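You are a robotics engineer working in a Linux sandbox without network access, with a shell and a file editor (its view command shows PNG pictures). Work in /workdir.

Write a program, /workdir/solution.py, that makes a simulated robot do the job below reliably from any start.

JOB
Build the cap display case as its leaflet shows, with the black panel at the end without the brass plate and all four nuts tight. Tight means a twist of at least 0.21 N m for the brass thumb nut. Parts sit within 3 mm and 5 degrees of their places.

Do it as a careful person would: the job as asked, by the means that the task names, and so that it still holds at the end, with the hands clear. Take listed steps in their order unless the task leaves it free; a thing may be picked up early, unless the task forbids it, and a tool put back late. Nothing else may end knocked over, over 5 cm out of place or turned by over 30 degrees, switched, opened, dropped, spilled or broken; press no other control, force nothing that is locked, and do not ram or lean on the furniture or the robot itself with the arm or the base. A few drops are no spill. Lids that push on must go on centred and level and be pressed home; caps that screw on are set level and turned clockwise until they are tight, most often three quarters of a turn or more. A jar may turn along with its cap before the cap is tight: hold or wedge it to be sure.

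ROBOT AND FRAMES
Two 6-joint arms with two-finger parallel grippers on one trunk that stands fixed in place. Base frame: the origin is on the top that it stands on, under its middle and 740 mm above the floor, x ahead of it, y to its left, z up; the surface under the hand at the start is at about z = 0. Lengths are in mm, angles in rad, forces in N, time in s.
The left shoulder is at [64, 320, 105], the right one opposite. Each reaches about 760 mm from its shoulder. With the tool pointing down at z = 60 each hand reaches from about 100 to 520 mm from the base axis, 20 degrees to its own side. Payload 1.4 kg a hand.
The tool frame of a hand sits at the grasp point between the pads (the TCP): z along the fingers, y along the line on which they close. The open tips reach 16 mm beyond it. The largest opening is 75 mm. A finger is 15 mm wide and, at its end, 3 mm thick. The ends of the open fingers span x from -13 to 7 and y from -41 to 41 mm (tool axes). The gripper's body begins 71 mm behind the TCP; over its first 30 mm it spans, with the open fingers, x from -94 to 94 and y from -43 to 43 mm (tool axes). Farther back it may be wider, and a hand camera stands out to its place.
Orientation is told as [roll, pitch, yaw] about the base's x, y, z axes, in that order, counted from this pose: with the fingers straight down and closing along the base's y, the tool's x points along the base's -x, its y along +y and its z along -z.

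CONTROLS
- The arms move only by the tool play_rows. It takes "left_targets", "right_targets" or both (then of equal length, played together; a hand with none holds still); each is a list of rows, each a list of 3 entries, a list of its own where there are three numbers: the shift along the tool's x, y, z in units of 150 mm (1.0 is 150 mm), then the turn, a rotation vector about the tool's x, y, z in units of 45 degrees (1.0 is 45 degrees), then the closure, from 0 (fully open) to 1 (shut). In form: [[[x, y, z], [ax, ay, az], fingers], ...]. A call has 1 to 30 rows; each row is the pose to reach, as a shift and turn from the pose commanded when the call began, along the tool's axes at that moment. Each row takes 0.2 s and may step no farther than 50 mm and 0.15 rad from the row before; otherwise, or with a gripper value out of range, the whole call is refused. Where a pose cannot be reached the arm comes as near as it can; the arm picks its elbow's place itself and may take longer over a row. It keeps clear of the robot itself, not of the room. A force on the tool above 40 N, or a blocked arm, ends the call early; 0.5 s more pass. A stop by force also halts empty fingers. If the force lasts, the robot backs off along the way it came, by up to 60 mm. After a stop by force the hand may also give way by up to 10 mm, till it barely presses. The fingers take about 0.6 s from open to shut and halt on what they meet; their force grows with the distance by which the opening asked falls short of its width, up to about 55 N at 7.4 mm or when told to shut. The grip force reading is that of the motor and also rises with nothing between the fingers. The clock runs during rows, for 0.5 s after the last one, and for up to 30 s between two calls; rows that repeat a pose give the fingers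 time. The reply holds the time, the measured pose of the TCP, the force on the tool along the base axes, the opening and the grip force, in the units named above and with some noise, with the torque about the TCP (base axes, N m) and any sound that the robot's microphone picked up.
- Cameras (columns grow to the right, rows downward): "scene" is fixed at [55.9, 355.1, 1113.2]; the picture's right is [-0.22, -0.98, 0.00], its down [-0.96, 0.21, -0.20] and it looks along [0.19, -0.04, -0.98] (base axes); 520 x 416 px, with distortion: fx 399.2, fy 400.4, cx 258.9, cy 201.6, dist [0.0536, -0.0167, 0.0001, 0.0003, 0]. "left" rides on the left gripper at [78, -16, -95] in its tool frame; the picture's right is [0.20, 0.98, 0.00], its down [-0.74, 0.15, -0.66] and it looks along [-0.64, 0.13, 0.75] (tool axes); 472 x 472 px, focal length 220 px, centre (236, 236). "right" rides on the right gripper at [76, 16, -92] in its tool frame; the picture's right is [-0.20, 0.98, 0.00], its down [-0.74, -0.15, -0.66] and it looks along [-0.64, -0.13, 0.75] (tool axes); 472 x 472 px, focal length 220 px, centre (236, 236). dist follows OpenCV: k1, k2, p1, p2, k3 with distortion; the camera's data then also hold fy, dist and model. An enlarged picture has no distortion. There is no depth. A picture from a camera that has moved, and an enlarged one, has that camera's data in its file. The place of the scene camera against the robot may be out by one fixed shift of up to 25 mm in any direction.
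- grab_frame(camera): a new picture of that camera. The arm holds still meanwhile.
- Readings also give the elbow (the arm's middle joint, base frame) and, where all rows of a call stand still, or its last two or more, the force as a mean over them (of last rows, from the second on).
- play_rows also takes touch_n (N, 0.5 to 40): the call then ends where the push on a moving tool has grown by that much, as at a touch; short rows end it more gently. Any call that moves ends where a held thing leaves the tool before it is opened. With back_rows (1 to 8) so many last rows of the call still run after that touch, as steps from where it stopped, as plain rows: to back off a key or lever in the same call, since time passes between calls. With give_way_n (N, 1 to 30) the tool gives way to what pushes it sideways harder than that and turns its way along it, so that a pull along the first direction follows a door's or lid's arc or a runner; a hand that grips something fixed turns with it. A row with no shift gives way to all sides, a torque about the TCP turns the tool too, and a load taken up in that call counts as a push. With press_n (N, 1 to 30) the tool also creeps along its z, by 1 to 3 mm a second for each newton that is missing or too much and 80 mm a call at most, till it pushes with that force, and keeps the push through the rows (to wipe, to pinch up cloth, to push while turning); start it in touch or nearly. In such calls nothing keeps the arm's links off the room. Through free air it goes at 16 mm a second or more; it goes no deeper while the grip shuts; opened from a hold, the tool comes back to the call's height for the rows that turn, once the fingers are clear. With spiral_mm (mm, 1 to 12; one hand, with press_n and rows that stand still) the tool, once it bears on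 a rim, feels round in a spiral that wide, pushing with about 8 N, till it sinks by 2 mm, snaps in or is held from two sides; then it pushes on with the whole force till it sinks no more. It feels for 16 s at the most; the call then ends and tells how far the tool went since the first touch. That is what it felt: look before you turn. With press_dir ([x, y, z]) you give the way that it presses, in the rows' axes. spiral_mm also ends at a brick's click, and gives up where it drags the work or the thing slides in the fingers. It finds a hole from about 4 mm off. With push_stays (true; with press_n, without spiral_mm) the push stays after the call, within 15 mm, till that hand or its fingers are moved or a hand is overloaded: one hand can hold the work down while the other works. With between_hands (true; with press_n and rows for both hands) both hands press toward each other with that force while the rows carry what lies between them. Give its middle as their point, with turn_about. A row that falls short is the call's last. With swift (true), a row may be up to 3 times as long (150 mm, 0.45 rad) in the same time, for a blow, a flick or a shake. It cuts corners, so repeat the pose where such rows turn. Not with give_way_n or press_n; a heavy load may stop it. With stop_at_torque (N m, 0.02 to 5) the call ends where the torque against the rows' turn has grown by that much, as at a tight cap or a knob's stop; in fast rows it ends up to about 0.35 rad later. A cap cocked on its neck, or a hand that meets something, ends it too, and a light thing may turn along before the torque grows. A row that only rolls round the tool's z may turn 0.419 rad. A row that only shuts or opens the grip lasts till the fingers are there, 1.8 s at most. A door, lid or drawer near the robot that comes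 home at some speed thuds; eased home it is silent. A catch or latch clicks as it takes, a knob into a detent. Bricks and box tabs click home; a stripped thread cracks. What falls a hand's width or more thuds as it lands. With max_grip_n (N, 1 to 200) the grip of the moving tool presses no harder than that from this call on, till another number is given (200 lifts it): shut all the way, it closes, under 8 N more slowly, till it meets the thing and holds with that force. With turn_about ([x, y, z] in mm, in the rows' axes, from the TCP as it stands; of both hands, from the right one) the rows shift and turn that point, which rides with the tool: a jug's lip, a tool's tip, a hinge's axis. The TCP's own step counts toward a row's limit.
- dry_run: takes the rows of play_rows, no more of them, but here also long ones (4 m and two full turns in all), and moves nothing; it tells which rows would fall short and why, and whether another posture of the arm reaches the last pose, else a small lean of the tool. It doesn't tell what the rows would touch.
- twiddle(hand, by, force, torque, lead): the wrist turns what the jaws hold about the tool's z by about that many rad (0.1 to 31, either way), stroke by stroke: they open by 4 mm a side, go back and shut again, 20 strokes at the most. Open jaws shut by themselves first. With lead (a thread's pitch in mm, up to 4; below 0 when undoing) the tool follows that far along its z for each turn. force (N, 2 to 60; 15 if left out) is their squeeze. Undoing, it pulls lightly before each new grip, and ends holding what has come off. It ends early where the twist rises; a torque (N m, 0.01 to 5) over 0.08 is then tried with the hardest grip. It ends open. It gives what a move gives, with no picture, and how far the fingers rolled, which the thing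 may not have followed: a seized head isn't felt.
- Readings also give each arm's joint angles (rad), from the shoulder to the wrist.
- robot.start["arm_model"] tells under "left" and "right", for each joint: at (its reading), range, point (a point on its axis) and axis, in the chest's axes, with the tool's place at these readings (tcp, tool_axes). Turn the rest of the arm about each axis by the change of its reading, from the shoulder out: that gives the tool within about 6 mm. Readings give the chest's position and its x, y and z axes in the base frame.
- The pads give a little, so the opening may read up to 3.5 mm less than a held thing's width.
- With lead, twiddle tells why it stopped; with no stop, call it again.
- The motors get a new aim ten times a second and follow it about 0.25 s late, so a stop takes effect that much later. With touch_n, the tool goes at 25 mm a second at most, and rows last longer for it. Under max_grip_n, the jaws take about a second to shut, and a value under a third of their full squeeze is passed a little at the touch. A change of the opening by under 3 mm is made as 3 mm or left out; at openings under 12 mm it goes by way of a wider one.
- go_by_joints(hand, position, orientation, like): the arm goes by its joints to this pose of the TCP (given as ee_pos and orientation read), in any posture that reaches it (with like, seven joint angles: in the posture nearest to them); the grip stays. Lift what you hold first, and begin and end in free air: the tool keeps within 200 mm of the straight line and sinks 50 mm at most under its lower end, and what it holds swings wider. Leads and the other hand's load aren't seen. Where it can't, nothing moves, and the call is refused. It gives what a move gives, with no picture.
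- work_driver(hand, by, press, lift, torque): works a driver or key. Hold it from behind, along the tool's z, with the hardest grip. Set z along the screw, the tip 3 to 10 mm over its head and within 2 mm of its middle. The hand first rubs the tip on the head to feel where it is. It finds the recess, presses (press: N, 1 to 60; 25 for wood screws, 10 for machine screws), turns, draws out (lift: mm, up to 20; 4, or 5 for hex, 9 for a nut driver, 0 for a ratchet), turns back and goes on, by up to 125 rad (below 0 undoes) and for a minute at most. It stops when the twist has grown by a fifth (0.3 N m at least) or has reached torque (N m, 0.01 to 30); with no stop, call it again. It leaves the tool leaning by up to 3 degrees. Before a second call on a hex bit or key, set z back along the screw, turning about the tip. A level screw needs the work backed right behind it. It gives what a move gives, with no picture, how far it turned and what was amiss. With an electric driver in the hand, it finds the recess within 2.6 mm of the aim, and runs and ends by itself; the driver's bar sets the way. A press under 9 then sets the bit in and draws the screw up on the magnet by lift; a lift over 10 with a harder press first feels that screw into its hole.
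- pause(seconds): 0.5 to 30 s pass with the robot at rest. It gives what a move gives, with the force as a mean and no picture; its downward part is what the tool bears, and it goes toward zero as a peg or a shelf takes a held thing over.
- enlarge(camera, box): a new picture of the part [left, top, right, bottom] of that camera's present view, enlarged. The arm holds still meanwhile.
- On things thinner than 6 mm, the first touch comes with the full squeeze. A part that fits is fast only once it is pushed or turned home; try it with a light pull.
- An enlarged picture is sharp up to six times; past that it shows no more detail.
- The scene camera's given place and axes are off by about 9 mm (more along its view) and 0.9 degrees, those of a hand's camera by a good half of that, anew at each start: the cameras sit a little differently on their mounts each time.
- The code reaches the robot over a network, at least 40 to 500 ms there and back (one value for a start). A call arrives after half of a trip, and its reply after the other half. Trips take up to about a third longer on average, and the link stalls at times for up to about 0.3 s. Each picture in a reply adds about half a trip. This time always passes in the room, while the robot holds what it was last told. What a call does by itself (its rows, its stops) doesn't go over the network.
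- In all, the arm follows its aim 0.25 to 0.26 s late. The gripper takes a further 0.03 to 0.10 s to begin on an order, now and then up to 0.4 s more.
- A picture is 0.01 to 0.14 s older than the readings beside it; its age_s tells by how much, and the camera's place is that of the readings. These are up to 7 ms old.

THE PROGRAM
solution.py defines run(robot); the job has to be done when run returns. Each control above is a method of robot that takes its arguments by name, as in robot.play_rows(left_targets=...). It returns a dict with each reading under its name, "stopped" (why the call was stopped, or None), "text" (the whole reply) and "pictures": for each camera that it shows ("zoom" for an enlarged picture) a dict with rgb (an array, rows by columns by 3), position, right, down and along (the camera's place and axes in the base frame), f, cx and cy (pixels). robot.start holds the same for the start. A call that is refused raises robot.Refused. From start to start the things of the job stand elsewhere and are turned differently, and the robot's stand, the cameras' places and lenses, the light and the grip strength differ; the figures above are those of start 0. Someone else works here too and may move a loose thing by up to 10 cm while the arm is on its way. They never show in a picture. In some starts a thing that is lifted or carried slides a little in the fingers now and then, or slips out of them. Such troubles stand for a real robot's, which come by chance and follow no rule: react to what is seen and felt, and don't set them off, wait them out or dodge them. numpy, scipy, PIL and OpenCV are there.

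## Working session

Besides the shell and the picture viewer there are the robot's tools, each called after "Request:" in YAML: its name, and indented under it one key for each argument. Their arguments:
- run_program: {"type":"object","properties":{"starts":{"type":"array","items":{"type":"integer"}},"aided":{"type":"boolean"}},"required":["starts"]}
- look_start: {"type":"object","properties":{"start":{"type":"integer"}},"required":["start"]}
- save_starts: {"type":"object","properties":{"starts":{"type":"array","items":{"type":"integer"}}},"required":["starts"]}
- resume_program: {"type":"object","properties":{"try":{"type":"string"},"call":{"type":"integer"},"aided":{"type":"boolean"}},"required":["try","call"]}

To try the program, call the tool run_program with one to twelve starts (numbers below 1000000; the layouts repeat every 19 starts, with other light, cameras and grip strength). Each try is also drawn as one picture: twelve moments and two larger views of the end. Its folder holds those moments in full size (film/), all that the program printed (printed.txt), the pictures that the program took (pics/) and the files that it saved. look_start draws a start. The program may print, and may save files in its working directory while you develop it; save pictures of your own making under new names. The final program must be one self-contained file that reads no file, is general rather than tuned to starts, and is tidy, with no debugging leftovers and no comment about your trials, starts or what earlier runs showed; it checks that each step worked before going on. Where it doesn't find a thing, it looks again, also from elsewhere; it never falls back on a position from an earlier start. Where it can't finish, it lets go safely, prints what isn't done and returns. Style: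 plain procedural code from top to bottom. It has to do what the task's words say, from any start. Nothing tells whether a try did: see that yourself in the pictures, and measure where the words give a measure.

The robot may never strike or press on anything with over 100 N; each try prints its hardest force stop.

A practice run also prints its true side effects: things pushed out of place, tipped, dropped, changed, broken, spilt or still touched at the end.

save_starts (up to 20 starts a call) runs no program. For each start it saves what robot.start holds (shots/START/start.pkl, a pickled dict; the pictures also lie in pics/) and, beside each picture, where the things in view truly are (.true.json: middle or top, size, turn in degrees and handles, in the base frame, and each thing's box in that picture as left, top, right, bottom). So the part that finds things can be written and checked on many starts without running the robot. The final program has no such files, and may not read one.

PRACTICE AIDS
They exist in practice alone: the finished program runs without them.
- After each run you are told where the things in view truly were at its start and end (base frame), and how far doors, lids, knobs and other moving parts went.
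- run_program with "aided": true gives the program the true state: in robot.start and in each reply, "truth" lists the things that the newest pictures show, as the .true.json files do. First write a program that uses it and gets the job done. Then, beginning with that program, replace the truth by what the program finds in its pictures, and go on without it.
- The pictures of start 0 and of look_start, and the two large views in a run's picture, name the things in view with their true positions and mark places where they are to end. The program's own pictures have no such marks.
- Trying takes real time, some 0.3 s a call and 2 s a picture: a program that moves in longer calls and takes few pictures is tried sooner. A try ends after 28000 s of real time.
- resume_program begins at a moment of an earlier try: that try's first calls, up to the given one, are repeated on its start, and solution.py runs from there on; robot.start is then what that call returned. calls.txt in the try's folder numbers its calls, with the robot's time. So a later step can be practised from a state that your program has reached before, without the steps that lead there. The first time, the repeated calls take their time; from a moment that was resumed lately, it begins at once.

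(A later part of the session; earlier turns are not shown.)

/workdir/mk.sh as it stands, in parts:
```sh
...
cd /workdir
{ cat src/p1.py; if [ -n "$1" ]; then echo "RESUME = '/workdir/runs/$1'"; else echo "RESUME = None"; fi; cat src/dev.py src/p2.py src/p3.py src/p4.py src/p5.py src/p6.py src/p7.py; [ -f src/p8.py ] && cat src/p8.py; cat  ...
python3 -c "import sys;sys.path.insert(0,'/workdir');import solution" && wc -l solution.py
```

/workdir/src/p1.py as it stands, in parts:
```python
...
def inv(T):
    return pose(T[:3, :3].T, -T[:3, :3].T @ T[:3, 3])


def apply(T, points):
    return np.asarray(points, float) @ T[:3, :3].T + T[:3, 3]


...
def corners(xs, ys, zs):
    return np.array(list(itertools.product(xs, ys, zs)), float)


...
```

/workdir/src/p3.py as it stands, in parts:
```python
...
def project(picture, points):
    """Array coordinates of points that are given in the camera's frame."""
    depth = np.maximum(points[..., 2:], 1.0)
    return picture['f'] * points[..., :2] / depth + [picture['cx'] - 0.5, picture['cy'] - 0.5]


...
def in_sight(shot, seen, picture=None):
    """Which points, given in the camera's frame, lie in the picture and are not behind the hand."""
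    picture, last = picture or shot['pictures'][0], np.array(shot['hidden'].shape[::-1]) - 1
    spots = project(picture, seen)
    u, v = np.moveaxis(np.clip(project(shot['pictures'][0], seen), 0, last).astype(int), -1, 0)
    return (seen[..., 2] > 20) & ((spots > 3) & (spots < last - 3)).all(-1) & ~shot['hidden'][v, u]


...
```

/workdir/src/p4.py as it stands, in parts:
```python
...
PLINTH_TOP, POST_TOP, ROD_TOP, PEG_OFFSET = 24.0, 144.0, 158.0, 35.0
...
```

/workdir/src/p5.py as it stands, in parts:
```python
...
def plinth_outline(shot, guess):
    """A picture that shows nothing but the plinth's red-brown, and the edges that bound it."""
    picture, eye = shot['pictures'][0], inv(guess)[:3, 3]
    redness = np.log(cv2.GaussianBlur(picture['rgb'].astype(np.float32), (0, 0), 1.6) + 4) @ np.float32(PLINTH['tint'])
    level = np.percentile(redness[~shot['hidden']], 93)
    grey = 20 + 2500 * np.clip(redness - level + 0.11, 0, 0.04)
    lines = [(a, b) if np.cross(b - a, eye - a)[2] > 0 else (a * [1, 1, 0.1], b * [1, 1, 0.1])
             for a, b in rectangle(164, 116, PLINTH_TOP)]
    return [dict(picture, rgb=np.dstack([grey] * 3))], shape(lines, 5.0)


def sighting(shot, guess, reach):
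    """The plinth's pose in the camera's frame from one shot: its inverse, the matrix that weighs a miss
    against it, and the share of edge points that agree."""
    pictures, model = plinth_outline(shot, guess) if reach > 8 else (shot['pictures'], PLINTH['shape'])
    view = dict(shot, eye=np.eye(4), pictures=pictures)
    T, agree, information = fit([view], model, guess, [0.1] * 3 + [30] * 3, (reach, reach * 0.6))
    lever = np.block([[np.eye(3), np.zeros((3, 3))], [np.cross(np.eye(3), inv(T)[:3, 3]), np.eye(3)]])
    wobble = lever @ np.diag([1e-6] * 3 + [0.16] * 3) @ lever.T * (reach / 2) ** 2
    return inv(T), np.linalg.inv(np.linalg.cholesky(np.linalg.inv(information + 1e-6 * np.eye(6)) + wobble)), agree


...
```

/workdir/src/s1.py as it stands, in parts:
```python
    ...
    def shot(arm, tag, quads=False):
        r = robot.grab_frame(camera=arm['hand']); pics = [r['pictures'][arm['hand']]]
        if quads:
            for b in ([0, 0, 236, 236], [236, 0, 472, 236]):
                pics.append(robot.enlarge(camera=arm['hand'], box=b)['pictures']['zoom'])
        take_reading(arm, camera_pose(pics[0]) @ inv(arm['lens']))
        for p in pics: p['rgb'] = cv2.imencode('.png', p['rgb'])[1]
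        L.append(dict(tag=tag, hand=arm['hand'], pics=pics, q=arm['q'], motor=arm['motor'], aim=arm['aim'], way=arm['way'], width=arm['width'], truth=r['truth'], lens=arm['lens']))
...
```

```bash
cd /workdir; cat src/p8*
```

```text
# ---------------------------------------------------------------- taking and putting

def tops_but(job, thing):
    return np.vstack([apply(other['pose'], other['kind']['tops']) for other in job['things'] if other is not thing])


def close_in(arm, goal):
    """Comes down the last stretch with open fingers."""
    glide(arm, up(14) @ goal, 10, rest=1)
    trim(arm)
    settle(arm, goal, 1.2)


def hover(arm, thing, grasp, opening):
    """Brings the open hand over a thing for a last look that it is still there."""
    kind = thing['kind']
    set_grip(arm, opening)
    go_to(arm, up(45) @ thing['pose'] @ grasp)
    shot = shoot(arm, portions(kind, thing['pose']))
    T, agree, _ = fit([shot], kind['shape'], thing['pose'], [*np.divide(kind['lean'], 6), 0.01, 1.2, 1.2, 0.2], (6, 4, 3, 2, 1.5))
    check('hover', kind, T, agree, [shot], thing['pose'])
    if agree < kind['sure'] - 0.15:
        raise Trouble(f"the {kind['name']} is no longer in its place")
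    thing['pose'] = T


def holds(arm, width):
    return arm['grip'] == 1 and max(width - 4.5, 0.8) < arm['width'] < width + 2


def check_hold(arm, kind):
    if not holds(arm, kind['width']):
        log('WIDTH', arm['width'])
        raise Trouble(f"the {kind['name']} is not in the fingers")


def grip_thing(arm, thing, grasp):
    hover(arm, thing, grasp, thing['kind']['opening'])
    close_in(arm, thing['pose'] @ grasp)
    set_grip(arm, 0)
    log('gripped', arm['width'], six_of(inv(thing['pose'] @ grasp) @ tool_now(arm)) * [57, 57, 57, 1, 1, 1])
    check_hold(arm, thing['kind'])


def take(arm, thing, grasp):
    """Grips a thing and lifts it off."""
    kind = thing['kind']
    grip_thing(arm, thing, grasp)
    arm['thing'], arm['held'] = thing, inv(grasp)
    arm['bias'] = arm['bias'] + give(arm, arm['aim'], apply(arm['held'], kind['box'].mean(0)), [0, 0, kind['weight']])
    glide(arm, up(30) @ thing['pose'] @ grasp, 6, rest=1)
    log('lifted', (tool_now(arm) - tool_aim(arm))[:3, 3], arm['force'], arm['width'])
    check_hold(arm, kind)
    trim(arm)


def let_go(arm, opening):
    relax(arm)
    set_grip(arm, opening)
    arm['thing'] = None
    glide(arm, up(30) @ tool_aim(arm), 8)


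def haul(arm, goal):
    """Pulls what the fingers hold along the table, leading the joints more and more till it follows."""
    for _ in range(30):
        left = (goal - tool_now(arm))[:2, 3]
        if norm(left) < 3.5:
            return
        if norm(arm['force']) > 28:
            break
        trim(arm, 1)
        arm['aim'] = arm['q']
        glide(arm, shift(*-left * max(1 - 18 / norm(left), 0), 0) @ goal, 8, rest=1)
    log('haul', left, tool_now(arm)[2, 3] - goal[2, 3], arm['bias'] * 1000, arm['force'], arm['torque'])
    raise Trouble('it does not slide')


def shot_at_case(job, arm, close_ups):
    """A shot whose camera's place is put right by where the case shows in it."""
    shot, case = shoot(arm, close_ups), job['case']['pose']
    seen, agree = best_fit([shot], job['case']['kind'], case, [0.002] * 3 + [1.2] * 3, (5, 3, 2, 1.5))
    check('case_' + arm['hand'], job['case']['kind'], seen, agree, [shot], case)
    return dict(shot, eye=case @ inv(seen) @ shot['eye'])


def look_at_load(job, arms, targets):
    """Finds how the first arm holds its load, as these arms' cameras show it against the case."""
    kind, guess = arms[0]['thing']['kind'], tool_now(arms[0]) @ arms[0]['held']
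    close_ups = [target + corners((-20, 20), (-20, 20), (-15, 20)) for target in targets] + portions(kind, guess)
    shots = [shot_at_case(job, arm, close_ups) for arm in arms]
    T, agree = best_fit(shots, kind, guess, [0.02] * 3 + [2] * 3, (8, 5, 3, 2, 1.5))
    check('held', kind, T, agree, shots, guess)
    if len(shots) > 1: log('own', (best_fit(shots[:1], kind, guess, [0.02] * 3 + [2] * 3, (8, 5, 3, 2, 1.5))[0] - T)[:3, 3])
    arms[0]['held'] = inv(tool_now(arms[0])) @ T


def bring_over(job, arm, seat, entry, tips, watchers=()):
    """Brings the load over its seat.  Gives the tool's pose with the load seated, and its tips in the tool's frame."""
    go_to(arm, up(entry + 12) @ seat @ inv(arm['held']))
    trim(arm)
    settle(arm, up(entry + 8) @ seat @ inv(arm['held']), 2)
    check_hold(arm, arm['thing']['kind'])
    if entry:
        look_at_load(job, [arm, *watchers], apply(up(entry) @ seat, tips))
    return seat @ inv(arm['held']), apply(arm['held'], tips)


def height_over(arm, seated, tips):
    """How high these points of the tool are over their places when the tool is at seated."""
    return (apply(tool_now(arm), tips) - apply(seated, tips))[:, 2]


def displaced(seated, tips, moves):
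    """The tool's pose seated, changed so that its points tips make these moves (as nearly as they can)."""
    points = apply(seated, tips)
    middle, moves = points.mean(0), np.broadcast_to(moves, points.shape)
    levers = np.vstack([np.cross(lever, np.eye(3)) for lever in points - middle])
    turn = np.linalg.lstsq(levers, (moves - moves.mean(0)).ravel(), rcond=None)[0]
    return shift(*middle + moves.mean(0)) @ pose(rot(turn)) @ shift(*-middle) @ seated


def stir(arm, seated, tips, radius):
    """Presses the held thing down lightly, moves it round in a circle and turns it to and fro."""
    level, middle = up(height_over(arm, seated, tips).mean() - 1.5) @ seated, apply(seated, tips).mean(0)
    twist, path = radius / (norm(tips - tips.mean(0)).max() + 60), []
    for turn in np.linspace(0, 4 * np.pi, 26):
        part = min(turn / 2, 1, 2 * np.pi - turn / 2)
        move = flat(*(middle + rz(turn) @ [radius * part, 0, 0])[:2], part * twist * np.sin(1.5 * turn))
        path.append(joints_for(arm, move @ shift(*-middle[:2], 0) @ level))
    play(arm, path, give(arm, arm['q'], tips.mean(0), [0, 0, -3.5]))


def lower(arm, seated, tips, low, patience=5):
    """Lowers the held thing till it is at most low over its seat, stirring it where it stalls.  Tells whether it got there."""
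    stalls = 0
    while True:
        height = height_over(arm, seated, tips).max()
        log('lower %.1f' % height, (apply(tool_now(arm), tips) - apply(seated, tips)).round(1).tolist()[:2], arm['force'], arm['width'])
        if height < low:
            return True
        glide(arm, up(max(height - 24, low - 6)) @ seated, 3 if height < low + 10 else 5, rest=1)
        if height_over(arm, seated, tips).max() > max(height - 1.5, low):
            stalls += 1
            if stalls > patience:
                return False
            log('STIR', stalls, height_over(arm, seated, tips))
            stir(arm, seated, tips, 2 + stalls)


def feed(arm, seated, tips, entry, depth):
    """Lowers the load by depth onto the rod or peg that ends at entry; where it stalls, tries a little beside."""
    ahead = rz(yaw_of(seated @ pose(DOWN)))
    for aside in (-0.3, 0, 0), (-1.8, 0, 0), (1.2, 0, 0), (-0.6, 1.2, 0), (-0.6, -1.2, 0):
        beside = shift(*ahead @ aside) @ seated
        settle(arm, up(entry + 3) @ beside, 0.5 if len(tips) == 1 else 1, tips)
        if lower(arm, beside, tips, entry - depth, 1):
            return
        log('PECK', aside)
    raise Trouble('it does not go on')


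def thread_panel(arm, seated, tips, entry):
    """Feeds a panel's far corner into its slot, and then the near one."""
    along = seated[:3, :3] @ (tips[0] - tips[1]) / norm(tips[0] - tips[1])
    axes = np.array([along, np.cross([0, 0, 1], along), [0, 0, 1]])

    def corners_now():
        return (apply(tool_now(arm), tips) - apply(seated, tips)) @ axes.T - [0, 0, entry]

    def held_at(ahead, sides, heights):
        return displaced(seated, tips, np.c_[[ahead] * 2, sides, np.add(heights, entry)] @ axes)

    def sweep(ahead, swings, heights):
        turns = np.linspace(0, 2 * np.pi, int(4 * max(swings)) + 5)
        play(arm, [joints_for(arm, held_at(ahead, np.sin(turn) * np.array(swings), heights)) for turn in turns])

    def drops(corner, ahead, sides, heights):
        glide(arm, held_at(ahead, sides, heights), 3, rest=1)
        log('corner', corner, sides, corners_now().round(1).tolist(), arm['force'])
        if corners_now()[corner, 2] > -3.5:
            sweep(ahead, (5 - 5 * corner, 5), heights)
            log('swept', corners_now().round(1).tolist(), arm['force'])
        return corners_now()[corner, 2] < -3.5

    for ahead, side in (-1, 0), (-2, 0), (-3, 1.2), (-3, -1.2):
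        settle(arm, held_at(ahead, (side, side), (3, 14)), 0.6, tips[:1])
        if drops(0, ahead, (side, side), (-8, 3)):
            break
    else:
        raise Trouble('the panel does not go into its far slot')
    for side in 0, 0, 1.2, -1.2:
        glide(arm, held_at(1, (0, side), (-9, 4)), 3)
        sweep(3.5, (2.5, 0), (-9, 4))
        ahead, far_side, _ = corners_now()[0]
        log('pushed', corners_now().round(1).tolist(), arm['force'])
        settle(arm, held_at(ahead, (far_side, side), (-9, 3)), 0.7, tips[1:])
        if drops(1, ahead + 2, (far_side, side), (-13, -8)):
            return
    raise Trouble('the panel does not go into its near slot')


def thread(job, arm, seat, entry, tips):
    """Brings the load's tips onto their rods or into their slots, which begin at entry over the seat."""
    panel = len(tips) == 2
    seated, tips = bring_over(job, arm, seat, entry, tips, [job['right']] * panel)
    if entry and panel:
        thread_panel(arm, seated, tips, entry)
    elif entry:
        feed(arm, seated, tips, entry, 4.5)


def keep_trying(arm, action):
    """Does something with the load in the hand, again where it fails while the load is still there."""
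    for left in 2, 1, 0:
        try:
            return action()
        except Trouble as trouble:
            log('AGAIN', trouble)
            if not left or not holds(arm, arm['thing']['kind']['width']):
                raise


def carry(job, arm, thing, seat, lift, entry, tips):
    """Takes a thing and puts it at seat.  Its points tips have to be threaded from entry over the seat on."""
    kind, tops = thing['kind'], tops_but(job, thing)
    worth, grasp, seat = choose_grasp(arm, kind, thing['pose'], seat, tops, lift, entry + 8)
    log('grasp', kind['name'], '%.2f tilt %.0f' % (worth, np.arccos(-grasp[2, 2]) / DEG))
    take(arm, thing, grasp)
    tips = tips[np.argsort(-apply(arm['held'], tips)[:, 2])]
    keep_trying(arm, lambda: thread(job, arm, seat, entry, tips))
    thing['pose'] = seat
    angle = ease_of_putting(arm, kind, seat @ inv(arm['held']), tops, entry + 8)[1]
    if angle:
        lower(arm, seat @ inv(arm['held']), apply(arm['held'], tips), entry / 2 + 4)
        set_grip(arm, 0, 10)
        glide(arm, pivoted(tool_aim(arm), angle), 8, rest=2)
        set_grip(arm, 0)
        arm['held'] = inv(pivoted(inv(arm['held']), angle))
    if not lower(arm, seat @ inv(arm['held']), apply(arm['held'], tips), 4.5):
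        log('NOT DOWN')
    let_go(arm, kind['opening'])


def put_down(arm):
    """Sets what the hand still holds back on its place, as far down as it goes, and opens the hand."""
    thing = arm['thing']
    if thing and holds(arm, thing['kind']['width']):
        seated, foot = thing['pose'] @ inv(arm['held']), apply(arm['held'], [thing['kind']['box'].mean(0)])
        try:
            if norm((tool_aim(arm) - seated)[:2, 3]) > 12:
                go_to(arm, up(60) @ seated)
                trim(arm)
                settle(arm, up(55) @ seated, 0.7, foot)
            lower(arm, seated, foot, 4.5)
        except Trouble as trouble:
            log('PUT DOWN', trouble)
    if arm['grip'] == 1:
        let_go(arm, min(arm['width'] + 20, 75))
    rise(arm)


def confirm(job, arm, thing):
    """Checks in a picture, and if in doubt in more, that a thing sits where it was put."""
    kind, seat = thing['kind'], thing['pose']

    def in_place(T):
        return norm((inv(seat) @ T)[:3, 3] * [kind['width'] > 5, 1, 1]) < 4
    shot = shot_at_case(job, arm, portions(kind, seat))
    T, agree, _ = fit([shot], kind['shape'], seat, [0.004] * 3 + [1.5] * 3, (4, 3, 2, 1.5))
    check('confirm', kind, T, agree, [shot], seat)
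    if agree > kind['sure'] and in_place(T):
        return
    T = locate(arm, dict(kind, changes=[[up(z) for z in (4, 8, 12, 16)]]), seat, 8)
    if T is None or not in_place(T):
        thing['pose'] = seat if T is None else T
        raise Trouble(f"the {kind['name']} does not sit in its place")


# ---------------------------------------------------------------- screwing

def best_stroke(arm, seat, tops):
    """The tilt, and the first and last heading, with which the hand swings farthest round a rod."""
    headings = np.arctan2(*(seat[:3, 3] - shoulder(arm['hand']))[1::-1]) + np.arange(55, -56, -5) * DEG
    strokes = []
    for tilt in np.arange(15, 41, 5) * DEG:
        easy = [ease(arm, seat @ nut_grasp(tilt, heading), tops, 20) > 0.06 for heading in headings]
        labels, count = ndimage.label(easy)
        strokes += [(tilt, *headings[labels == k + 1][[0, -1]]) for k in range(count)]
    if not strokes:
        raise Trouble('the rod is out of reach')
    return max(strokes, key=lambda stroke: stroke[1] - stroke[2] - 0.6 * stroke[0])


def swing(arm, nut_place, tilt, start, end):
    """Swings the hand round the nut's axis from one heading to another."""
    headings = np.linspace(start, end, int(abs(end - start) / 0.135) + 2)
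    play(arm, [joints_for(arm, nut_place @ nut_grasp(tilt, heading)) for heading in [*headings[1:], end]])


def set_nut(job, arm, seat):
    """Sets the held nut on the tip of its rod and feels that the rod holds it sideways."""
    seated, tips = bring_over(job, arm, seat, ROD_TOP - seat[2, 3], np.zeros((1, 3)), [job['right']])
    feed(arm, seated, tips, ROD_TOP - seat[2, 3], 2.2)
    level, places = up(height_over(arm, seated, tips)[0]) @ seated, []
    for side in 7, -7, 0:
        glide(arm, level @ shift(0, side, 0), 4, rest=1)
        places.append(apply(tool_now(arm), tips)[0])
    log('captive', norm(places[0] - places[1]), np.array(places) - apply(seated, tips))
    if norm(places[0] - places[1]) > 8:
        raise Trouble('the nut does not sit on its rod')


def screw_down(arm, nut, seat, tilt, heading, first, last):
    """Turns a nut down its rod: in whole strokes with a light grip, then bit by bit till the twist says that it is tight."""
    while nut['turns'] < 2 * THREAD_TURNS:
        place = up(max(THREAD_TURNS - nut['turns'], 0)) @ seat
        near_end = nut['turns'] > THREAD_TURNS - 0.9
        set_grip(arm, 0, 200 if near_end else 15)
        check_hold(arm, NUT)
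        headings = np.linspace(heading, last, int((heading - last) / (7 * DEG)) + 2 if near_end else 2)
        twists = []
        for start, end in zip(headings, headings[1:]):
            nut['turns'] += (start - end) / (2 * np.pi)
            swing(arm, place, tilt, start, end)
            twists.append(arm['torque'][2])
            if near_end and arm['torque'][2] > 0.46:
                log('tight', '%.2f' % nut['turns'], np.array(twists), arm['width'])
                return
        log('stroke', '%.2f' % nut['turns'], (tool_now(arm) @ inv(nut_grasp(tilt, last)))[:3, 3] - seat[:3, 3], np.array(twists), arm['width'])
        set_grip(arm, 38)
        swing(arm, place, tilt, last, first)
        trim(arm, 0.4)
        heading = first
    raise Trouble('the nut does not get tight')
```

```bash
cd /workdir; cat src/p9*; cat lab.py
```

```text
# ---------------------------------------------------------------- finding the parts

PLINTH_AREA, LID_AREA, NUT_AREA = (220, 430, 60, 400), (200, 460, -260, 160), (60, 660, -440, 140)
POST_AREA, BLOCK_AREA, PANEL_AREA = (20, 450, 400, 780), (280, 680, 420, 800), (180, 500, 300, 680)


def loose(job, *kinds):
    return [thing for thing in job['things'] if any(thing['kind'] is kind for kind in kinds) and not thing.get('built')]


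def learn_errors(job, arm):
    """Finds the plinth and learns the arm's errors from pictures of it."""
    for guess in candidates(job, arm, PLINTH, PLINTH_AREA, 1):
        points = apply(guess, corners((-150, 0, 150), (-100, 0, 100), (PLINTH_TOP,)))
        shots = look_round(arm, points, 20, portions(PLINTH, guess))
        case = calibrate(arm, shots, guess)
        log('cal', arm['hand'], np.array(DEV['cal']), guess[:2, 3], yaw_of(guess) / DEG, None if case is None else np.r_[case[:2, 3], yaw_of(case) / DEG], arm['fault'][:6])
        if case is None: keep('cal_' + arm['hand'], shots)
        else:
            arm['lookouts'] = lookouts(arm)
            return case
    raise Trouble('the plinth is not to be seen clearly')


def plate_end(arm, case):
    """Tells at which end of the plinth the brass plate is: -1 for the near one, 1 for the far one."""
    spots = apply(case, corners((-164.5,), np.linspace(-60, 60, 25), (11, 15, 19)))
    behind = np.array([inv(eye @ case)[0, 3] for eye in arm['lookouts'][1]])
    shots = look_round(arm, spots, 3, among=behind < max(np.percentile(behind, 4), -270))
    yellow, known = top_view(shots, NUT['tint'], spots.reshape(25, 3, 3))
    contrast = yellow[7:18].mean() - (yellow[:4].mean() + yellow[21:].mean()) / 2
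    log('plate', contrast, known.mean())
    keep('plate', shots)
    if not known.all():
        raise Trouble("the plinth's end is not to be seen")
    return -1 if contrast > 0.1 else 1


def get_ready(job):
    """Learns the errors of both arms and of the scene camera, and where the plinth is."""
    left, right = job['left'], job['right']
    for arm in left, right:
        if 'lookouts' not in arm:
            play(arm, [arm['q'] - [0, 0.5 * part, 0, 0, 0, 0] for part in eased(8)])
            restart_command(arm)
            arm['lookouts'] = lookouts(arm)
    case = job['case']['pose'] = learn_errors(job, left)
    DEV['frame'] = case.copy()
    job['plate'] = plate_end(left, case)
    park(left)
    shots = overview(job, PLINTH, near(case, 40))
    for guess in likely_places(shots, PLINTH, near(case, 70), 1):
        seen, agree, _ = fit(shots, PLINTH['shape'], guess, [0.015, 0.015, 0.05, 10, 10, 25], (14, 10, 7, 5, 3, 2))
        check('scene', PLINTH, seen, agree, shots, case)
        job['scene camera'] = case @ inv(seen) @ job['scene camera']
    right['fault'][:6] = six_of(case @ inv(learn_errors(job, right)) @ nudge(right['fault'][:6]))
    right['lookouts'] = lookouts(right)


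def find_case(job):
    """Looks where the plinth is now, and takes all that is built on it to have moved along."""
    arm, kind, before = job['left'], job['case']['kind'], job['case']['pose']
    park(job['right'])
    T = locate(arm, kind, before)
    if T is None:
        T = search(job, arm, kind, near(before, 120), 1, yaw_of(before))[0]
    for thing in job['things']:
        if thing.get('built'):
            thing['pose'] = flat(*T[:2, 3], yaw_of(T)) @ inv(before) @ thing['pose']


def find(job, arm, kind, area, count, yaw=0.0, allowed=lambda T: True):
    """Looks whether the loose ones of so many parts are where they were, and searches the area for the others."""
    old = [thing for thing in loose(job, kind) if 'turns' not in thing]
    rest = [thing for thing in job['things'] if not any(thing is other for other in old)]
    seen = [T for T in (locate(arm, kind, thing['pose']) for thing in old) if T is not None and allowed(T)]
    found = search(job, arm, kind, area, count - sum(thing['kind'] is kind for thing in rest), yaw, allowed, seen)
    job['things'] = rest + [dict(kind=kind, pose=T) for T in found]


def find_posts(job):
    find(job, job['left'], POST, POST_AREA, 4)


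def find_block(job):
    find(job, job['left'], BLOCK, BLOCK_AREA, 1)


def find_panels(job):
    """Finds the long panels first, and then the small ones in the other slots of the same rack."""
    find(job, job['left'], LONG, PANEL_AREA, 2)
    longs = [panel['pose'] for panel in loose(job, LONG)]

    def fits(T):
        (x, _), gap = (inv(longs[0]) @ T)[:2, 3], min(abs((inv(long) @ T)[1, 3]) for long in longs)
        in_rack = gap > 20 and abs(x) < 20 and abs(wrap(yaw_of(T) - yaw_of(longs[0]), np.pi)) < 0.07
        return in_rack or T[2, 3] > PLINTH_TOP + PANEL_HEIGHT - 5
    for kind in SHORT, BLACK:
        find(job, job['left'], kind, near(longs[0], 140), 1, yaw_of(longs[0]), fits)


def find_lid(job):
    park(job['left'])
    find(job, job['right'], LID, LID_AREA, 1)


def the_lid(job):
    return next(thing for thing in job['things'] if thing['kind'] is LID)


def find_nuts(job):
    park(job['left'])
    find(job, job['right'], NUT, NUT_AREA, 4, allowed=lambda T: norm((T - the_lid(job)['pose'])[:2, 3]) > 25)


def find_parts(job):
    for finder in find_posts, find_block, find_panels, find_lid, find_nuts:
        finder(job)


# ---------------------------------------------------------------- making room

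WORK_PLACE, LID_PLACE = flat(301, 99, 13 * DEG), flat(352, -156, 8 * DEG)


def on_lid(lid_pose, nut):
    """Whether a nut lies on the lid, clear of its knob and its holes."""
    x, y, z = (inv(lid_pose) @ nut['pose'])[:3, 3]
    return abs(x) < 120 and abs(y) < 85 and z > -5 and np.hypot(x, y) > 55


def gather_nuts(job):
    """Lays the nuts on the lid, which will bring them within the left hand's reach."""
    lid, nuts = the_lid(job)['pose'], [nut for nut in loose(job, NUT) if 'turns' not in nut]
    places = [lid @ shift(*spot) for spot in corners((-60, 60), (-48, 48), (LID_THICK,))]
    for nut in nuts:
        if not on_lid(lid, nut):
            place = max(places, key=lambda T: min(min(norm((T - other['pose'])[:2, 3]), 60) for other in nuts))
            carry(job, job['right'], nut, place, 40, 0, np.zeros((1, 3)))


def lid_moved(job, start):
    """Takes the nuts on the lid to have come along with it from start."""
    for nut in loose(job, NUT):
        if on_lid(start, nut):
            nut['pose'] = the_lid(job)['pose'] @ inv(start) @ nut['pose']


def slide_lid(job):
    arm, lid = job['right'], the_lid(job)
    gather_nuts(job)
    grasp = choose_grasp(arm, dict(LID, fold=1), lid['pose'], LID_PLACE, tops_but(job, lid), 40, 40)[1]
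    grip_thing(arm, lid, grasp)
    start = lid['pose']
    haul(arm, pose(start[:3, :3], LID_PLACE[:3, 3]) @ grasp)
    glide(arm, LID_PLACE @ grasp, 8, rest=1)
    let_go(arm, LID['opening'])
    T = locate(arm, LID, LID_PLACE)
    lid['pose'] = LID_PLACE if T is None else T
    lid_moved(job, start)
    if T is None:
        raise Trouble('the lid is not where it was slid to')


def drag_plinth(job, handle, thickness, move):
    """Drags the plinth by its peg or a rod; handle is the point of it for the pads."""
    arm, case = job['left'], job['case']
    start, way = apply(case['pose'], handle), np.arctan2(move[1], move[0])
    grips = [pointing(start, tilt * DEG, way + side) @ shift(*-PADS) for tilt in (0, 10, 20) for side in (np.pi / 2, -np.pi / 2)]
    tops = tops_but(job, case)
    grip = max(grips, key=lambda T: min(ease(arm, T, tops, 50), ease(arm, shift(*move, 0) @ T, tops, 50), 0.15) - T[2, 2])
    log('drag', handle, move, 'tilt', np.arccos(-grip[2, 2]) / DEG, ease(arm, grip, tops, 50))
    grasp = inv(case['pose']) @ grip
    hover(arm, case, grasp, 36)
    close_in(arm, case['pose'] @ grasp)
    set_grip(arm, 0)
    log('gripped', arm['width'])
    if not holds(arm, thickness):
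        raise Trouble('the plinth is not in the fingers')
    haul(arm, shift(*move, 0) @ grip)
    lever = (start - case['pose'][:3, 3])[:2]
    turn = (lever[0] * move[1] - lever[1] * move[0]) / (135 ** 2 + lever @ lever)
    case['pose'] = flat(*apply(tool_now(arm), PADS)[:2], yaw_of(case['pose']) + turn) @ shift(-handle[0], -handle[1], 0)
    let_go(arm, 36)
    find_case(job)


def move_plinth(job):
    """Brings the plinth to where the left hand reaches all four rods from above."""
    pivot = np.array([80.0, 54.0, 0.0])
    park(job['right'])
    for _ in range(8):
        case = job['case']['pose']
        off, turn = (apply(WORK_PLACE, pivot) - apply(case, pivot))[:2], wrap(yaw_of(WORK_PLACE) - yaw_of(case))
        log('plinth', six_of(inv(WORK_PLACE) @ case) * [57, 57, 57, 1, 1, 1], off, turn / DEG)
        if norm(apply(case, PLINTH['tops'])[:, :2] - apply(WORK_PLACE, PLINTH['tops'])[:, :2]).max() < 9:
            return
        if norm(off) > 6 + 60 * abs(turn):
            drag_plinth(job, (-job['plate'] * PEG_OFFSET, 0, 35), 12.0, off)
        else:
            rod = (*RODS[2], 118)
            turned = case @ shift(*pivot) @ flat(0, 0, turn) @ shift(*-pivot)
            drag_plinth(job, rod, 5.5, (apply(turned, rod) - apply(case, rod))[:2] + off)
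    raise Trouble('the plinth does not come to a place where the arm reaches all of it')


# ---------------------------------------------------------------- building

def build_in(job, arm, kind, seat, lift, entry, tips):
    """Puts a part at its seat on the plinth; one that is there already but not down is taken up again."""
    seat, things = job['case']['pose'] @ seat, loose(job, kind)
    begun = [thing for thing in things if norm((thing['pose'] - seat)[:2, 3]) < 12]
    thing = max(begun or things, key=lambda thing: choose_grasp(arm, kind, thing['pose'], seat, tops_but(job, thing), lift, entry + 8)[0])
    if begun and thing['pose'][2, 3] - seat[2, 3] < entry - 50:
        lift, entry = 30, 0
    carry(job, arm, thing, seat, lift, entry, np.array(tips, float))
    confirm(job, arm, thing)
    thing['built'] = True


def put_block(job):
    build_in(job, job['left'], BLOCK, flat(-job['plate'] * PEG_OFFSET, 0, 0, PLINTH_TOP), 40, 18, [(0, 0, 0)])


def put_post(job, rod):
    build_in(job, job['left'], POST, flat(*rod, 0, POST_TOP), 70, 142, [(0, 0, -POST_HEIGHT)])


def watch(arm):
    """Turns the right hand's camera on the case, for a second view of what the left hand holds."""
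    rise(arm)
    travel(arm, joints_for(arm, pointing((240, -170, 310), 55 * DEG, 70 * DEG)))


def put_panel(job, kind, seat):
    half = kind['box'][:, 0].max()
    job['case']['kind'] = POSTED
    watch(job['right'])
    build_in(job, job['left'], kind, up(PLINTH_TOP + PANEL_HEIGHT) @ seat, 130, 120, corners((-half, half), (0,), (-PANEL_HEIGHT,)))


def put_end_panel(job, kind):
    end = job['plate'] * (-1 if kind is BLACK else 1)
    put_panel(job, kind, flat(146 * end, 0, np.pi / 2))


def put_lid(job):
    park(job['left'])
    gather_nuts(job)
    start = the_lid(job)['pose']
    try:
        build_in(job, job['right'], LID, up(POST_TOP), 170, ROD_TOP - POST_TOP, [(*rod, 0) for rod in RODS])
    finally:
        lid_moved(job, start)
    job['case']['kind'] = COVERED


def put_nut(job, rod):
    """Takes a nut from the lid, sets it on the rod and turns it tight."""
    arm, seat = job['left'], flat(*apply(job['case']['pose'], (*rod, 0))[:2], 0, POST_TOP + LID_THICK)
    gather_nuts(job)
    watch(job['right'])
    nut = min(loose(job, NUT), key=lambda nut: norm((nut['pose'] - seat)[:3, 3]))
    tops = tops_but(job, nut)
    tilt, first, last = best_stroke(arm, seat, tops)
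    watched_from = np.arctan2(*(seat - lens_at(job['right'], job['right']['q']))[1::-1, 3])
    heading = max(np.linspace(first, last, 9)[:-2], key=lambda heading: min(abs(np.sin(heading - watched_from)), 0.8))
    log('stroke', np.array([tilt, heading, first, last]) / DEG)
    if 'turns' in nut:
        goal = up(max(THREAD_TURNS - nut['turns'], 0)) @ seat @ nut_grasp(tilt, heading)
        set_grip(arm, NUT['opening'])
        go_to(arm, up(30) @ goal)
        close_in(arm, goal)
    else:
        turn = max(np.linspace(-1.5, 1.5, 21), key=lambda turn: ease(
            arm, flat(*nut['pose'][:2, 3], turn, seat[2, 3]) @ nut_grasp(tilt, heading), tops, 40) - abs(turn) / 50)
        nut['pose'] = flat(*nut['pose'][:2, 3], turn, seat[2, 3])
        take(arm, nut, nut_grasp(tilt, heading))
        keep_trying(arm, lambda: set_nut(job, arm, seat))
        nut['pose'], nut['turns'], arm['thing'] = seat, 0.0, None
    screw_down(arm, nut, seat, tilt, heading, first, last)
    let_go(arm, NUT['opening'])
    confirm(job, arm, nut)
    nut['built'] = True


def plan():
    """The steps in their order: what each does, its function and arguments, and how its parts are found again."""
    steps = [('finding the plinth', get_ready, (), ()), ('finding the parts', find_parts, (), ()),
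             ('gathering the nuts', gather_nuts, (), (find_lid, find_nuts)),
             ('sliding the lid aside', slide_lid, (), (find_lid, find_nuts)),
             ('setting the plinth ready', move_plinth, (), (find_case,)),
             ('the cap block', put_block, (), (find_case, find_block))]
    steps += [('a post', put_post, (RODS[k],), (find_case, find_posts)) for k in (0, 3, 1, 2)]
    steps += [(f"the {kind['name']}", put_end_panel, (kind,), (find_case, find_panels)) for kind in (SHORT, BLACK)]
    steps += [('a long panel', put_panel, (LONG, flat(0, y)), (find_case, find_panels)) for y in (-98, 98)]
    steps += [('the lid', put_lid, (), (find_case, find_lid, find_nuts))]
    return steps + [('a nut', put_nut, (RODS[k],), (find_case, find_nuts)) for k in (0, 1, 2, 3)]


def clear_hands(job):
    for arm in job['left'], job['right']:
        for _ in range(3):
            try:
                put_down(arm)
                park(arm)
                break
            except Trouble as trouble:
                log('CLEAR', trouble)


def attempt(job, step, arguments, finders):
    """Does a step, looking anew after each failure.  Gives what went wrong in the end, or None."""
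    problem = None
    for _ in range(4):
        try:
            for finder in finders if problem else ():
                finder(job)
            step(job, *arguments)
            return None
        except Trouble as trouble:
            log('TROUBLE', trouble)
            problem = str(trouble)
            if DEV.get('halt'): return problem
            clear_hands(job)
    return problem


def run(robot):
    robot = Proxy(robot)
    job = {}
    if not RESUME:
        case = dict(kind=PLINTH, pose=None, built=True)
        job = {'left': new_arm(robot, 'left'), 'right': new_arm(robot, 'right'), 'case': case, 'things': [case],
               'scene camera': camera_pose(robot.start['pictures']['scene'])}
    first = restore(job, robot)
    steps = plan()
    for k, (name, step, arguments, finders) in enumerate(steps):
        if k < first: continue
        log('STEP', k, name)
        problem = attempt(job, step, arguments, finders)
        if problem:
            print(f"Not done: {', '.join(name for name, *_ in steps[k:])}, as {problem}.")
            break
        checkpoint(job, k + 1)
    else:
        print('The case is built and its four nuts are tight.')
    clear_hands(job)
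    finish()
import sys,pickle,glob,time
sys.path.insert(0,'/workdir')
import numpy as np,cv2
from PIL import Image
np.set_printoptions(precision=2,suppress=True,linewidth=200)
def load_src(*names):
    g={}
    for n in names: exec(compile(open(f'/workdir/src/{n}.py').read(),f'/workdir/src/{n}.py','exec'),g)
    return g
def load(run):
    L=pickle.load(open(f'/workdir/runs/{run}/log.pkl','rb'))
    for l in L:
        for p in l['pics']: p['rgb']=cv2.imdecode(p['rgb'],1)
    return L
def bright(rgb,g=0.7): return np.ascontiguousarray((255*(rgb/255)**g).astype('uint8'))
def grid(ims,cols,out='/workdir/tmp/a.png',flip=True,scale=1):
    ims=[i if i.ndim==3 else np.dstack([i]*3) for i in ims]
    h=max(i.shape[0] for i in ims);w=max(i.shape[1] for i in ims)
    M=Image.new('RGB',(w*cols,h*((len(ims)+cols-1)//cols)))
    for k,i in enumerate(ims): M.paste(Image.fromarray(np.ascontiguousarray(i[::-1,::-1] if flip else i)),(k%cols*w,k//cols*h))
    if scale!=1: M=M.resize((int(M.width*scale),int(M.height*scale)),Image.LANCZOS)
    M.save(out)
RUNS=['010_start0','010_start8']+['011_start%d'%i for i in(1,3,4,9,11,17)]
def arms_shots(G,L,faults=None):
    arms={}
    for l in L:
        h=l['hand']
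        arm=arms.setdefault(h,dict(hand=h,lens=l['lens'],fault=np.zeros(18) if faults is None else faults[h],load=np.zeros((0,3))))
        arm['width']=l['width'];arm['q']=l['q'].copy();arm['q'][0]=l['motor']-.0023*l['way'][0]
        l['shot']=G['new_shot'](arm,l['pics'])
    return arms
def truths(L):
    t={}
    for l in L:
        for x in l['truth']:
            if all(np.hypot(*np.subtract(x['centre'],y['centre'])[:2])>3 for y in t.get(x['name'],[])): t.setdefault(x['name'],[]).append(x)
    return t
def overlay(G,shot,k,items,g=.7):
    p=shot['pictures'][k];im=bright(p['rgb'],g)
    for model,T in items:
        C=G['inv'](shot['eye'])@T;P,_=G['visible_edges'](model,G['inv'](C)[:3,3]);c=G['apply'](C,P)
        for u,v in np.round(G['project'](p,c[G['in_sight'](shot,c,p)])).astype(int): im[v,u]=(0,255,0)
    return im
def truth_map(G,t,case):
    p=t['case plinth'][0];M=case@G['inv'](G['flat'](p['centre'][0],p['centre'][1],np.radians(p['yaw']+90)))
    return lambda x,z=0.:M@G['flat'](x['centre'][0],x['centre'][1],np.radians(x['yaw']),z)

def unpack(f):
    d=pickle.load(open(f,'rb'))
    for s in d['shots']:
        for p in s['pictures']: p['rgb']=cv2.imdecode(p['rgb'],1)
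        h,w=s['pictures'][0]['rgb'].shape[:2]
        s['hidden']=np.unpackbits(s['hidden'])[:h*w].reshape(h,w)>0
    return d
ALL=('p1','dev','p2','p3','p4','p5','p6','p7')
```

```bash
cd /workdir; cat tmp/cal.py; echo ------; cat tmp/cal2.py; echo ------; cat tmp/slides.py; echo -----; cat tmp/t3.py; echo ----; cat tmp/ev.sh; cat tmp/v.py; ls runs | tail -30
```

```text
import sys,json; sys.path.insert(0,'/workdir')
from lab import *
G=load_src(*ALL); globals().update(G)
class R: pass
def arm_of(start,hand):
    r=R(); r.start=pickle.load(open(f'/workdir/shots/{start}/start.pkl','rb')); return new_arm(r,hand)
def pics(run):
    out=[]
    for f in sorted(glob.glob(f'/workdir/runs/{run}/pics/*.json')):
        if '.true' in f: continue
        p=json.load(open(f)); p['rgb']=np.array(Image.open(f[:-5]+'.png').convert('RGB')); p['file']=f.split('/')[-1]; out.append(p)
    return out
def cal_shots(run,start,hand,n=20,skip=0):
    arm=arm_of(start,hand); groups=[]; cur=None
    for p in pics(run):
        if p['file'].startswith('000'): continue
        if hand in p['file']: cur=[p]; groups.append(cur)
        elif 'zoom' in p['file'] and cur is not None and norm(np.subtract(p['position'],cur[0]['position']))<2: cur.append(p)
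        if len(groups)>n+skip: break
    return arm,[new_shot(arm,g) for g in groups[skip:n+skip]]
if __name__=='__main__':
    arm,shots=cal_shots('027_start2',2,'right')
    guess=flat(332,220,-2*DEG)
    ims=[overlay(G,s,0,[(PLINTH['shape'],guess)]) for s in shots]
    grid(ims,5,scale=0.7)
------
import sys; sys.path.insert(0,'/workdir/tmp')
from cal import *
arm,shots=cal_shots('027_start2',2,'right')
d=unpack('runs/027_start2/k0097_over_plinth.pkl')
guess=likely_places(d['shots'],PLINTH,(220, 430, 60, 400),1)[0]; print(guess[:2,3],yaw_of(guess)/DEG)
old=G['sighting']; last=[None]
def s(shot,g,reach):
    try: r=old(shot,g,reach)
    except Exception as e: print('ERR',reach,e); raise
    if last[0]!=reach: print('\nreach',reach,end=' '); last[0]=reach
    print('%.2f'%r[2],end=' '); return r
G['sighting']=s
try: print(calibrate(arm,shots,guess),DEV['cal'])
except Exception as e: print(e)
arm=arm_of(9,'right'); shots=unpack('runs/027_start9/k0179_cal_right.pkl')['shots']
print(calibrate(arm,shots,flat(320,212,0)),DEV['cal'])
ims=[overlay(G,dict(s,pictures=[dict(p,rgb=p['rgb'].astype('uint8')) for p in plinth_outline(s,inv(s['eye'])@flat(320,212,0))[0]]),0,[(PLINTH['shape'],flat(320,212,0))]) for s in shots[::2]]
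ims+=[overlay(G,s,0,[]) for s in shots[::4]]
grid(ims,5,scale=0.6)
------
import sys; sys.path.insert(0,'/workdir')
from lab import *
G=load_src(*ALL); globals().update(G); K=kinds()
for f in sorted(glob.glob('runs/027_start*/k*_held_*.pkl')):
    d=unpack(f); kind=K[d['kind']]
    if kind is NUT: continue
    res=[]
    for z in (0,-5,-10,-15,-20,-25):
        T,a,_=fit(d['shots'],kind['shape'],up(z)@d['guess'],[0.02]*3+[2]*3,(8,5,3,2,1.5))
        res.append((a,T))
    a,T=max(res,key=lambda r:r[0])
    s=six_of(inv(d['guess'])@T)
    if abs(s[5])>3.5 or abs(s[:3]).max()>0.035 or a<0.6: print(f[9:],'%.2f'%a,(s[:3]/DEG).round(1),s[3:].round(1),np.array([r[0] for r in res]))
-----
import sys; sys.path.insert(0,'/workdir')
from lab import *
G=load_src(*ALL); globals().update(G)
class U(pickle.Unpickler):
    def persistent_load(s,i): return None if i=='robot' else kinds()[i]
def state(f): return U(open('/workdir/runs/'+f,'rb')).load()[0]
if __name__=='__main__':
  job=state('027_start1/state2.pkl'); arm=job['right']
  nut=min([t for t in job['things'] if t['kind'] is NUT],key=lambda t:t['pose'][0,3])
  lid=[t for t in job['things'] if t['kind'] is LID][0]
  tops=np.vstack([apply(o['pose'],o['kind']['tops']) for o in job['things'] if o is not nut])
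  w,g,seat=choose_grasp(arm,NUT,nut['pose'],lid['pose']@shift(60,48,3),tops,40,8)
  T=nut['pose']@g; print(nut['pose'][:3,3],w,yaw_of(T@pose(DOWN))/DEG)
  arm['width']=42
  for z in (0,45,90,140,190):
    q=joints_for(arm,up(z)@T); print(z,q,leeway(arm,up(z)@T),self_clearance('right',q))
  S=straight_above(arm,up(45)@T); print(S[:3,3], raised(arm,joints_for(arm,S),178))
  for tilt in (0,15,30):
    print(tilt,[('%.2f'%min(leeway(arm,up(z)@nut['pose']@nut_grasp(tilt*DEG,h*DEG)) for z in (0,45,100,170))) for h in range(-180,180,20)])
----
#!/bin/bash
# events per run
for d in "$@"; do echo "== $d"; awk '/STEP/{s=$3" "$4" "$5" "$6} /TROUBLE|AGAIN|STOPPED|NOTE|WIDTH|HAND SEARCH|NOT DOWN|PUT DOWN|CLEAR|PECK/{print s" | "$0}' $d/out.txt | sed 's/the commanded pose is now the measured one//' | cut -c1-170; done
import sys; sys.path.insert(0,'/workdir')
from lab import *
G=load_src(*ALL)
K=G['kinds']()
ims=[]
for f in sys.argv[1:]:
    d=unpack(f)
    for s in d['shots']:
        for k in range(len(s['pictures'])):
            ims.append(overlay(G,s,k,[(K[d['kind']]['shape'],d['T'])]) if 'kind' in d else bright(s['pictures'][k]['rgb']))
grid(ims[:12],min(len(ims),3))
013_start17
013_start2
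014_start17
015_start17
015_start2
016_start0
016_start11
016_start4
017_start0
018_start0
019_start0
020_start0
021_start0
022_start0
023_start0
024_start0
025_start0
026_start0
027_start1
027_start10
027_start11
027_start12
027_start2
027_start3
027_start4
027_start5
027_start6
027_start7
027_start8
027_start9
```

```bash
cd /workdir; python3 - <<'E'
import re
p='src/p5.py'; s=open(p).read()
s=s.replace("""    level = np.percentile(redness[~shot['hidden']], 93)
""","""    inside = apply(guess, corners(np.linspace(-150, 150, 21), np.linspace(-105, 105, 15), (PLINTH_TOP,)))
    u, v = project(picture, inside[in_sight(shot, inside)]).astype(int).T
    level = np.percentile(redness[v, u], 75) if len(u) else np.inf
""")
s=s.replace("""    return inv(T), np.linalg.inv(np.linalg.cholesky(np.linalg.inv(information + 1e-6 * np.eye(6)) + wobble)), agree
""","""    spread = np.linalg.inv(information + np.diag([1.0] * 3 + [1e-5] * 3)) + wobble
    return inv(T), np.linalg.inv(np.linalg.cholesky((spread + spread.T) / 2)), agree
""")
open(p,'w').write(s)
E
python3 tmp/cal2.py 2>&1 | cut -c1-150; ls runs/027_start2 | head -30; ls shots
```

```text
[336. 220.] -2.0

reach 45 0.75 0.65 0.75 0.56 0.59 0.61 0.76 0.84 0.54 0.53 0.74 0.64 0.65 0.71 0.72 0.78 0.68 0.64 0.61 0.85 
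reach 30 0.73 0.71 0.76 0.69 0.58 0.63 0.78 0.86 0.63 0.80 0.75 0.65 0.72 0.71 0.73 0.77 0.77 0.67 0.66 0.85 
reach 20 0.75 0.73 0.75 0.71 0.61 0.65 0.77 0.85 0.70 0.81 0.76 0.68 0.73 0.72 0.74 0.77 0.78 0.68 0.72 0.85 
reach 14 0.76 0.77 0.74 0.71 0.68 0.66 0.77 0.85 0.73 0.80 0.78 0.73 0.73 0.73 0.77 0.78 0.79 0.70 0.73 0.87 
reach 9 0.80 0.77 0.77 0.72 0.68 0.66 0.77 0.86 0.73 0.79 0.76 0.74 0.74 0.74 0.76 0.79 0.80 0.74 0.76 0.86 
reach 7 0.77 0.79 0.77 0.85 0.82 0.81 0.86 0.85 0.82 0.85 0.84 0.82 0.81 0.77 0.57 0.81 0.80 0.70 0.81 0.77 
reach 5 0.78 0.80 0.79 0.86 0.82 0.83 0.89 0.87 0.83 0.86 0.87 0.88 0.84 0.84 0.66 0.83 0.83 0.78 0.81 0.79 
reach 3.5 0.80 0.83 0.82 0.88 0.82 0.85 0.89 0.88 0.85 0.87 0.88 0.89 0.86 0.86 0.68 0.84 0.86 0.77 0.75 0.81 
reach 2 0.81 0.84 0.84 0.89 0.70 0.86 0.90 0.89 0.87 0.87 0.89 0.89 0.86 0.87 0.63 0.86 0.87 0.74 0.58 0.85 0.81 0.84 0.83 0.89 0.69 0.86 0.91 0.89 0.
 [ -0.04   1.     0.   216.52]
 [  0.     0.     1.     0.  ]
 [  0.     0.     0.     1.  ]] (np.float64(0.8608852624959364), np.float64(0.44329697029291765))

reach 45 0.33 0.18 0.37 0.59 0.29 0.35 0.28 0.17 0.25 0.16 0.53 0.59 0.32 0.21 0.15 0.31 0.72 0.58 0.27 0.23 
reach 30 0.28 0.29 0.23 0.56 0.27 0.32 0.28 0.26 0.22 0.18 0.15 0.35 0.30 0.27 0.20 0.37 0.72 0.32 0.31 0.29 
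reach 20 0.30 0.29 0.28 0.40 0.28 0.27 0.26 0.27 0.23 0.16 0.19 0.33 0.37 0.28 0.34 0.35 0.25 0.34 0.38 0.31 
reach 14 0.31 0.32 0.26 0.42 0.30 0.33 0.28 0.29 0.33 0.16 0.22 0.35 0.31 0.29 0.38 0.34 0.28 0.32 0.39 0.31 
reach 9 0.32 0.31 0.29 0.36 0.30 0.36 0.33 0.28 0.28 0.20 0.28 0.31 0.38 0.35 0.40 0.38 0.36 0.30 0.42 0.33 
reach 7 0.29 0.28 0.18 0.20 0.19 0.25 0.21 0.22 0.30 0.26 0.18 0.17 0.26 0.30 0.20 0.32 0.28 0.25 0.23 0.26 
reach 5 0.25 0.30 0.24 0.25 0.21 0.27 0.22 0.24 0.32 0.30 0.18 0.18 0.27 0.30 0.25 0.34 0.31 0.27 0.27 0.29 
reach 3.5 0.28 0.30 0.25 0.27 0.21 0.28 0.23 0.25 0.35 0.29 0.21 0.19 0.28 0.32 0.28 0.34 0.33 0.30 0.25 0.29 
reach 2 0.31 0.29 0.26 0.29 0.24 0.29 0.24 0.26 0.36 0.29 0.22 0.19 0.31 0.33 0.29 0.35 0.35 0.30 0.27 0.28 0.30 0.29 0.25 0.28 0.24 0.29 0.24 0.26 0.
calls.txt
film
film.png
k0007_over_plinth.pkl
k0093_plate.pkl
k0096_scene_plinth.pkl
k0097_over_plinth.pkl
out.txt
pics
printed.txt
solution.py
0
1
10
11
12
14
16
17
18
2
3
4
5
6
7
8
9
```

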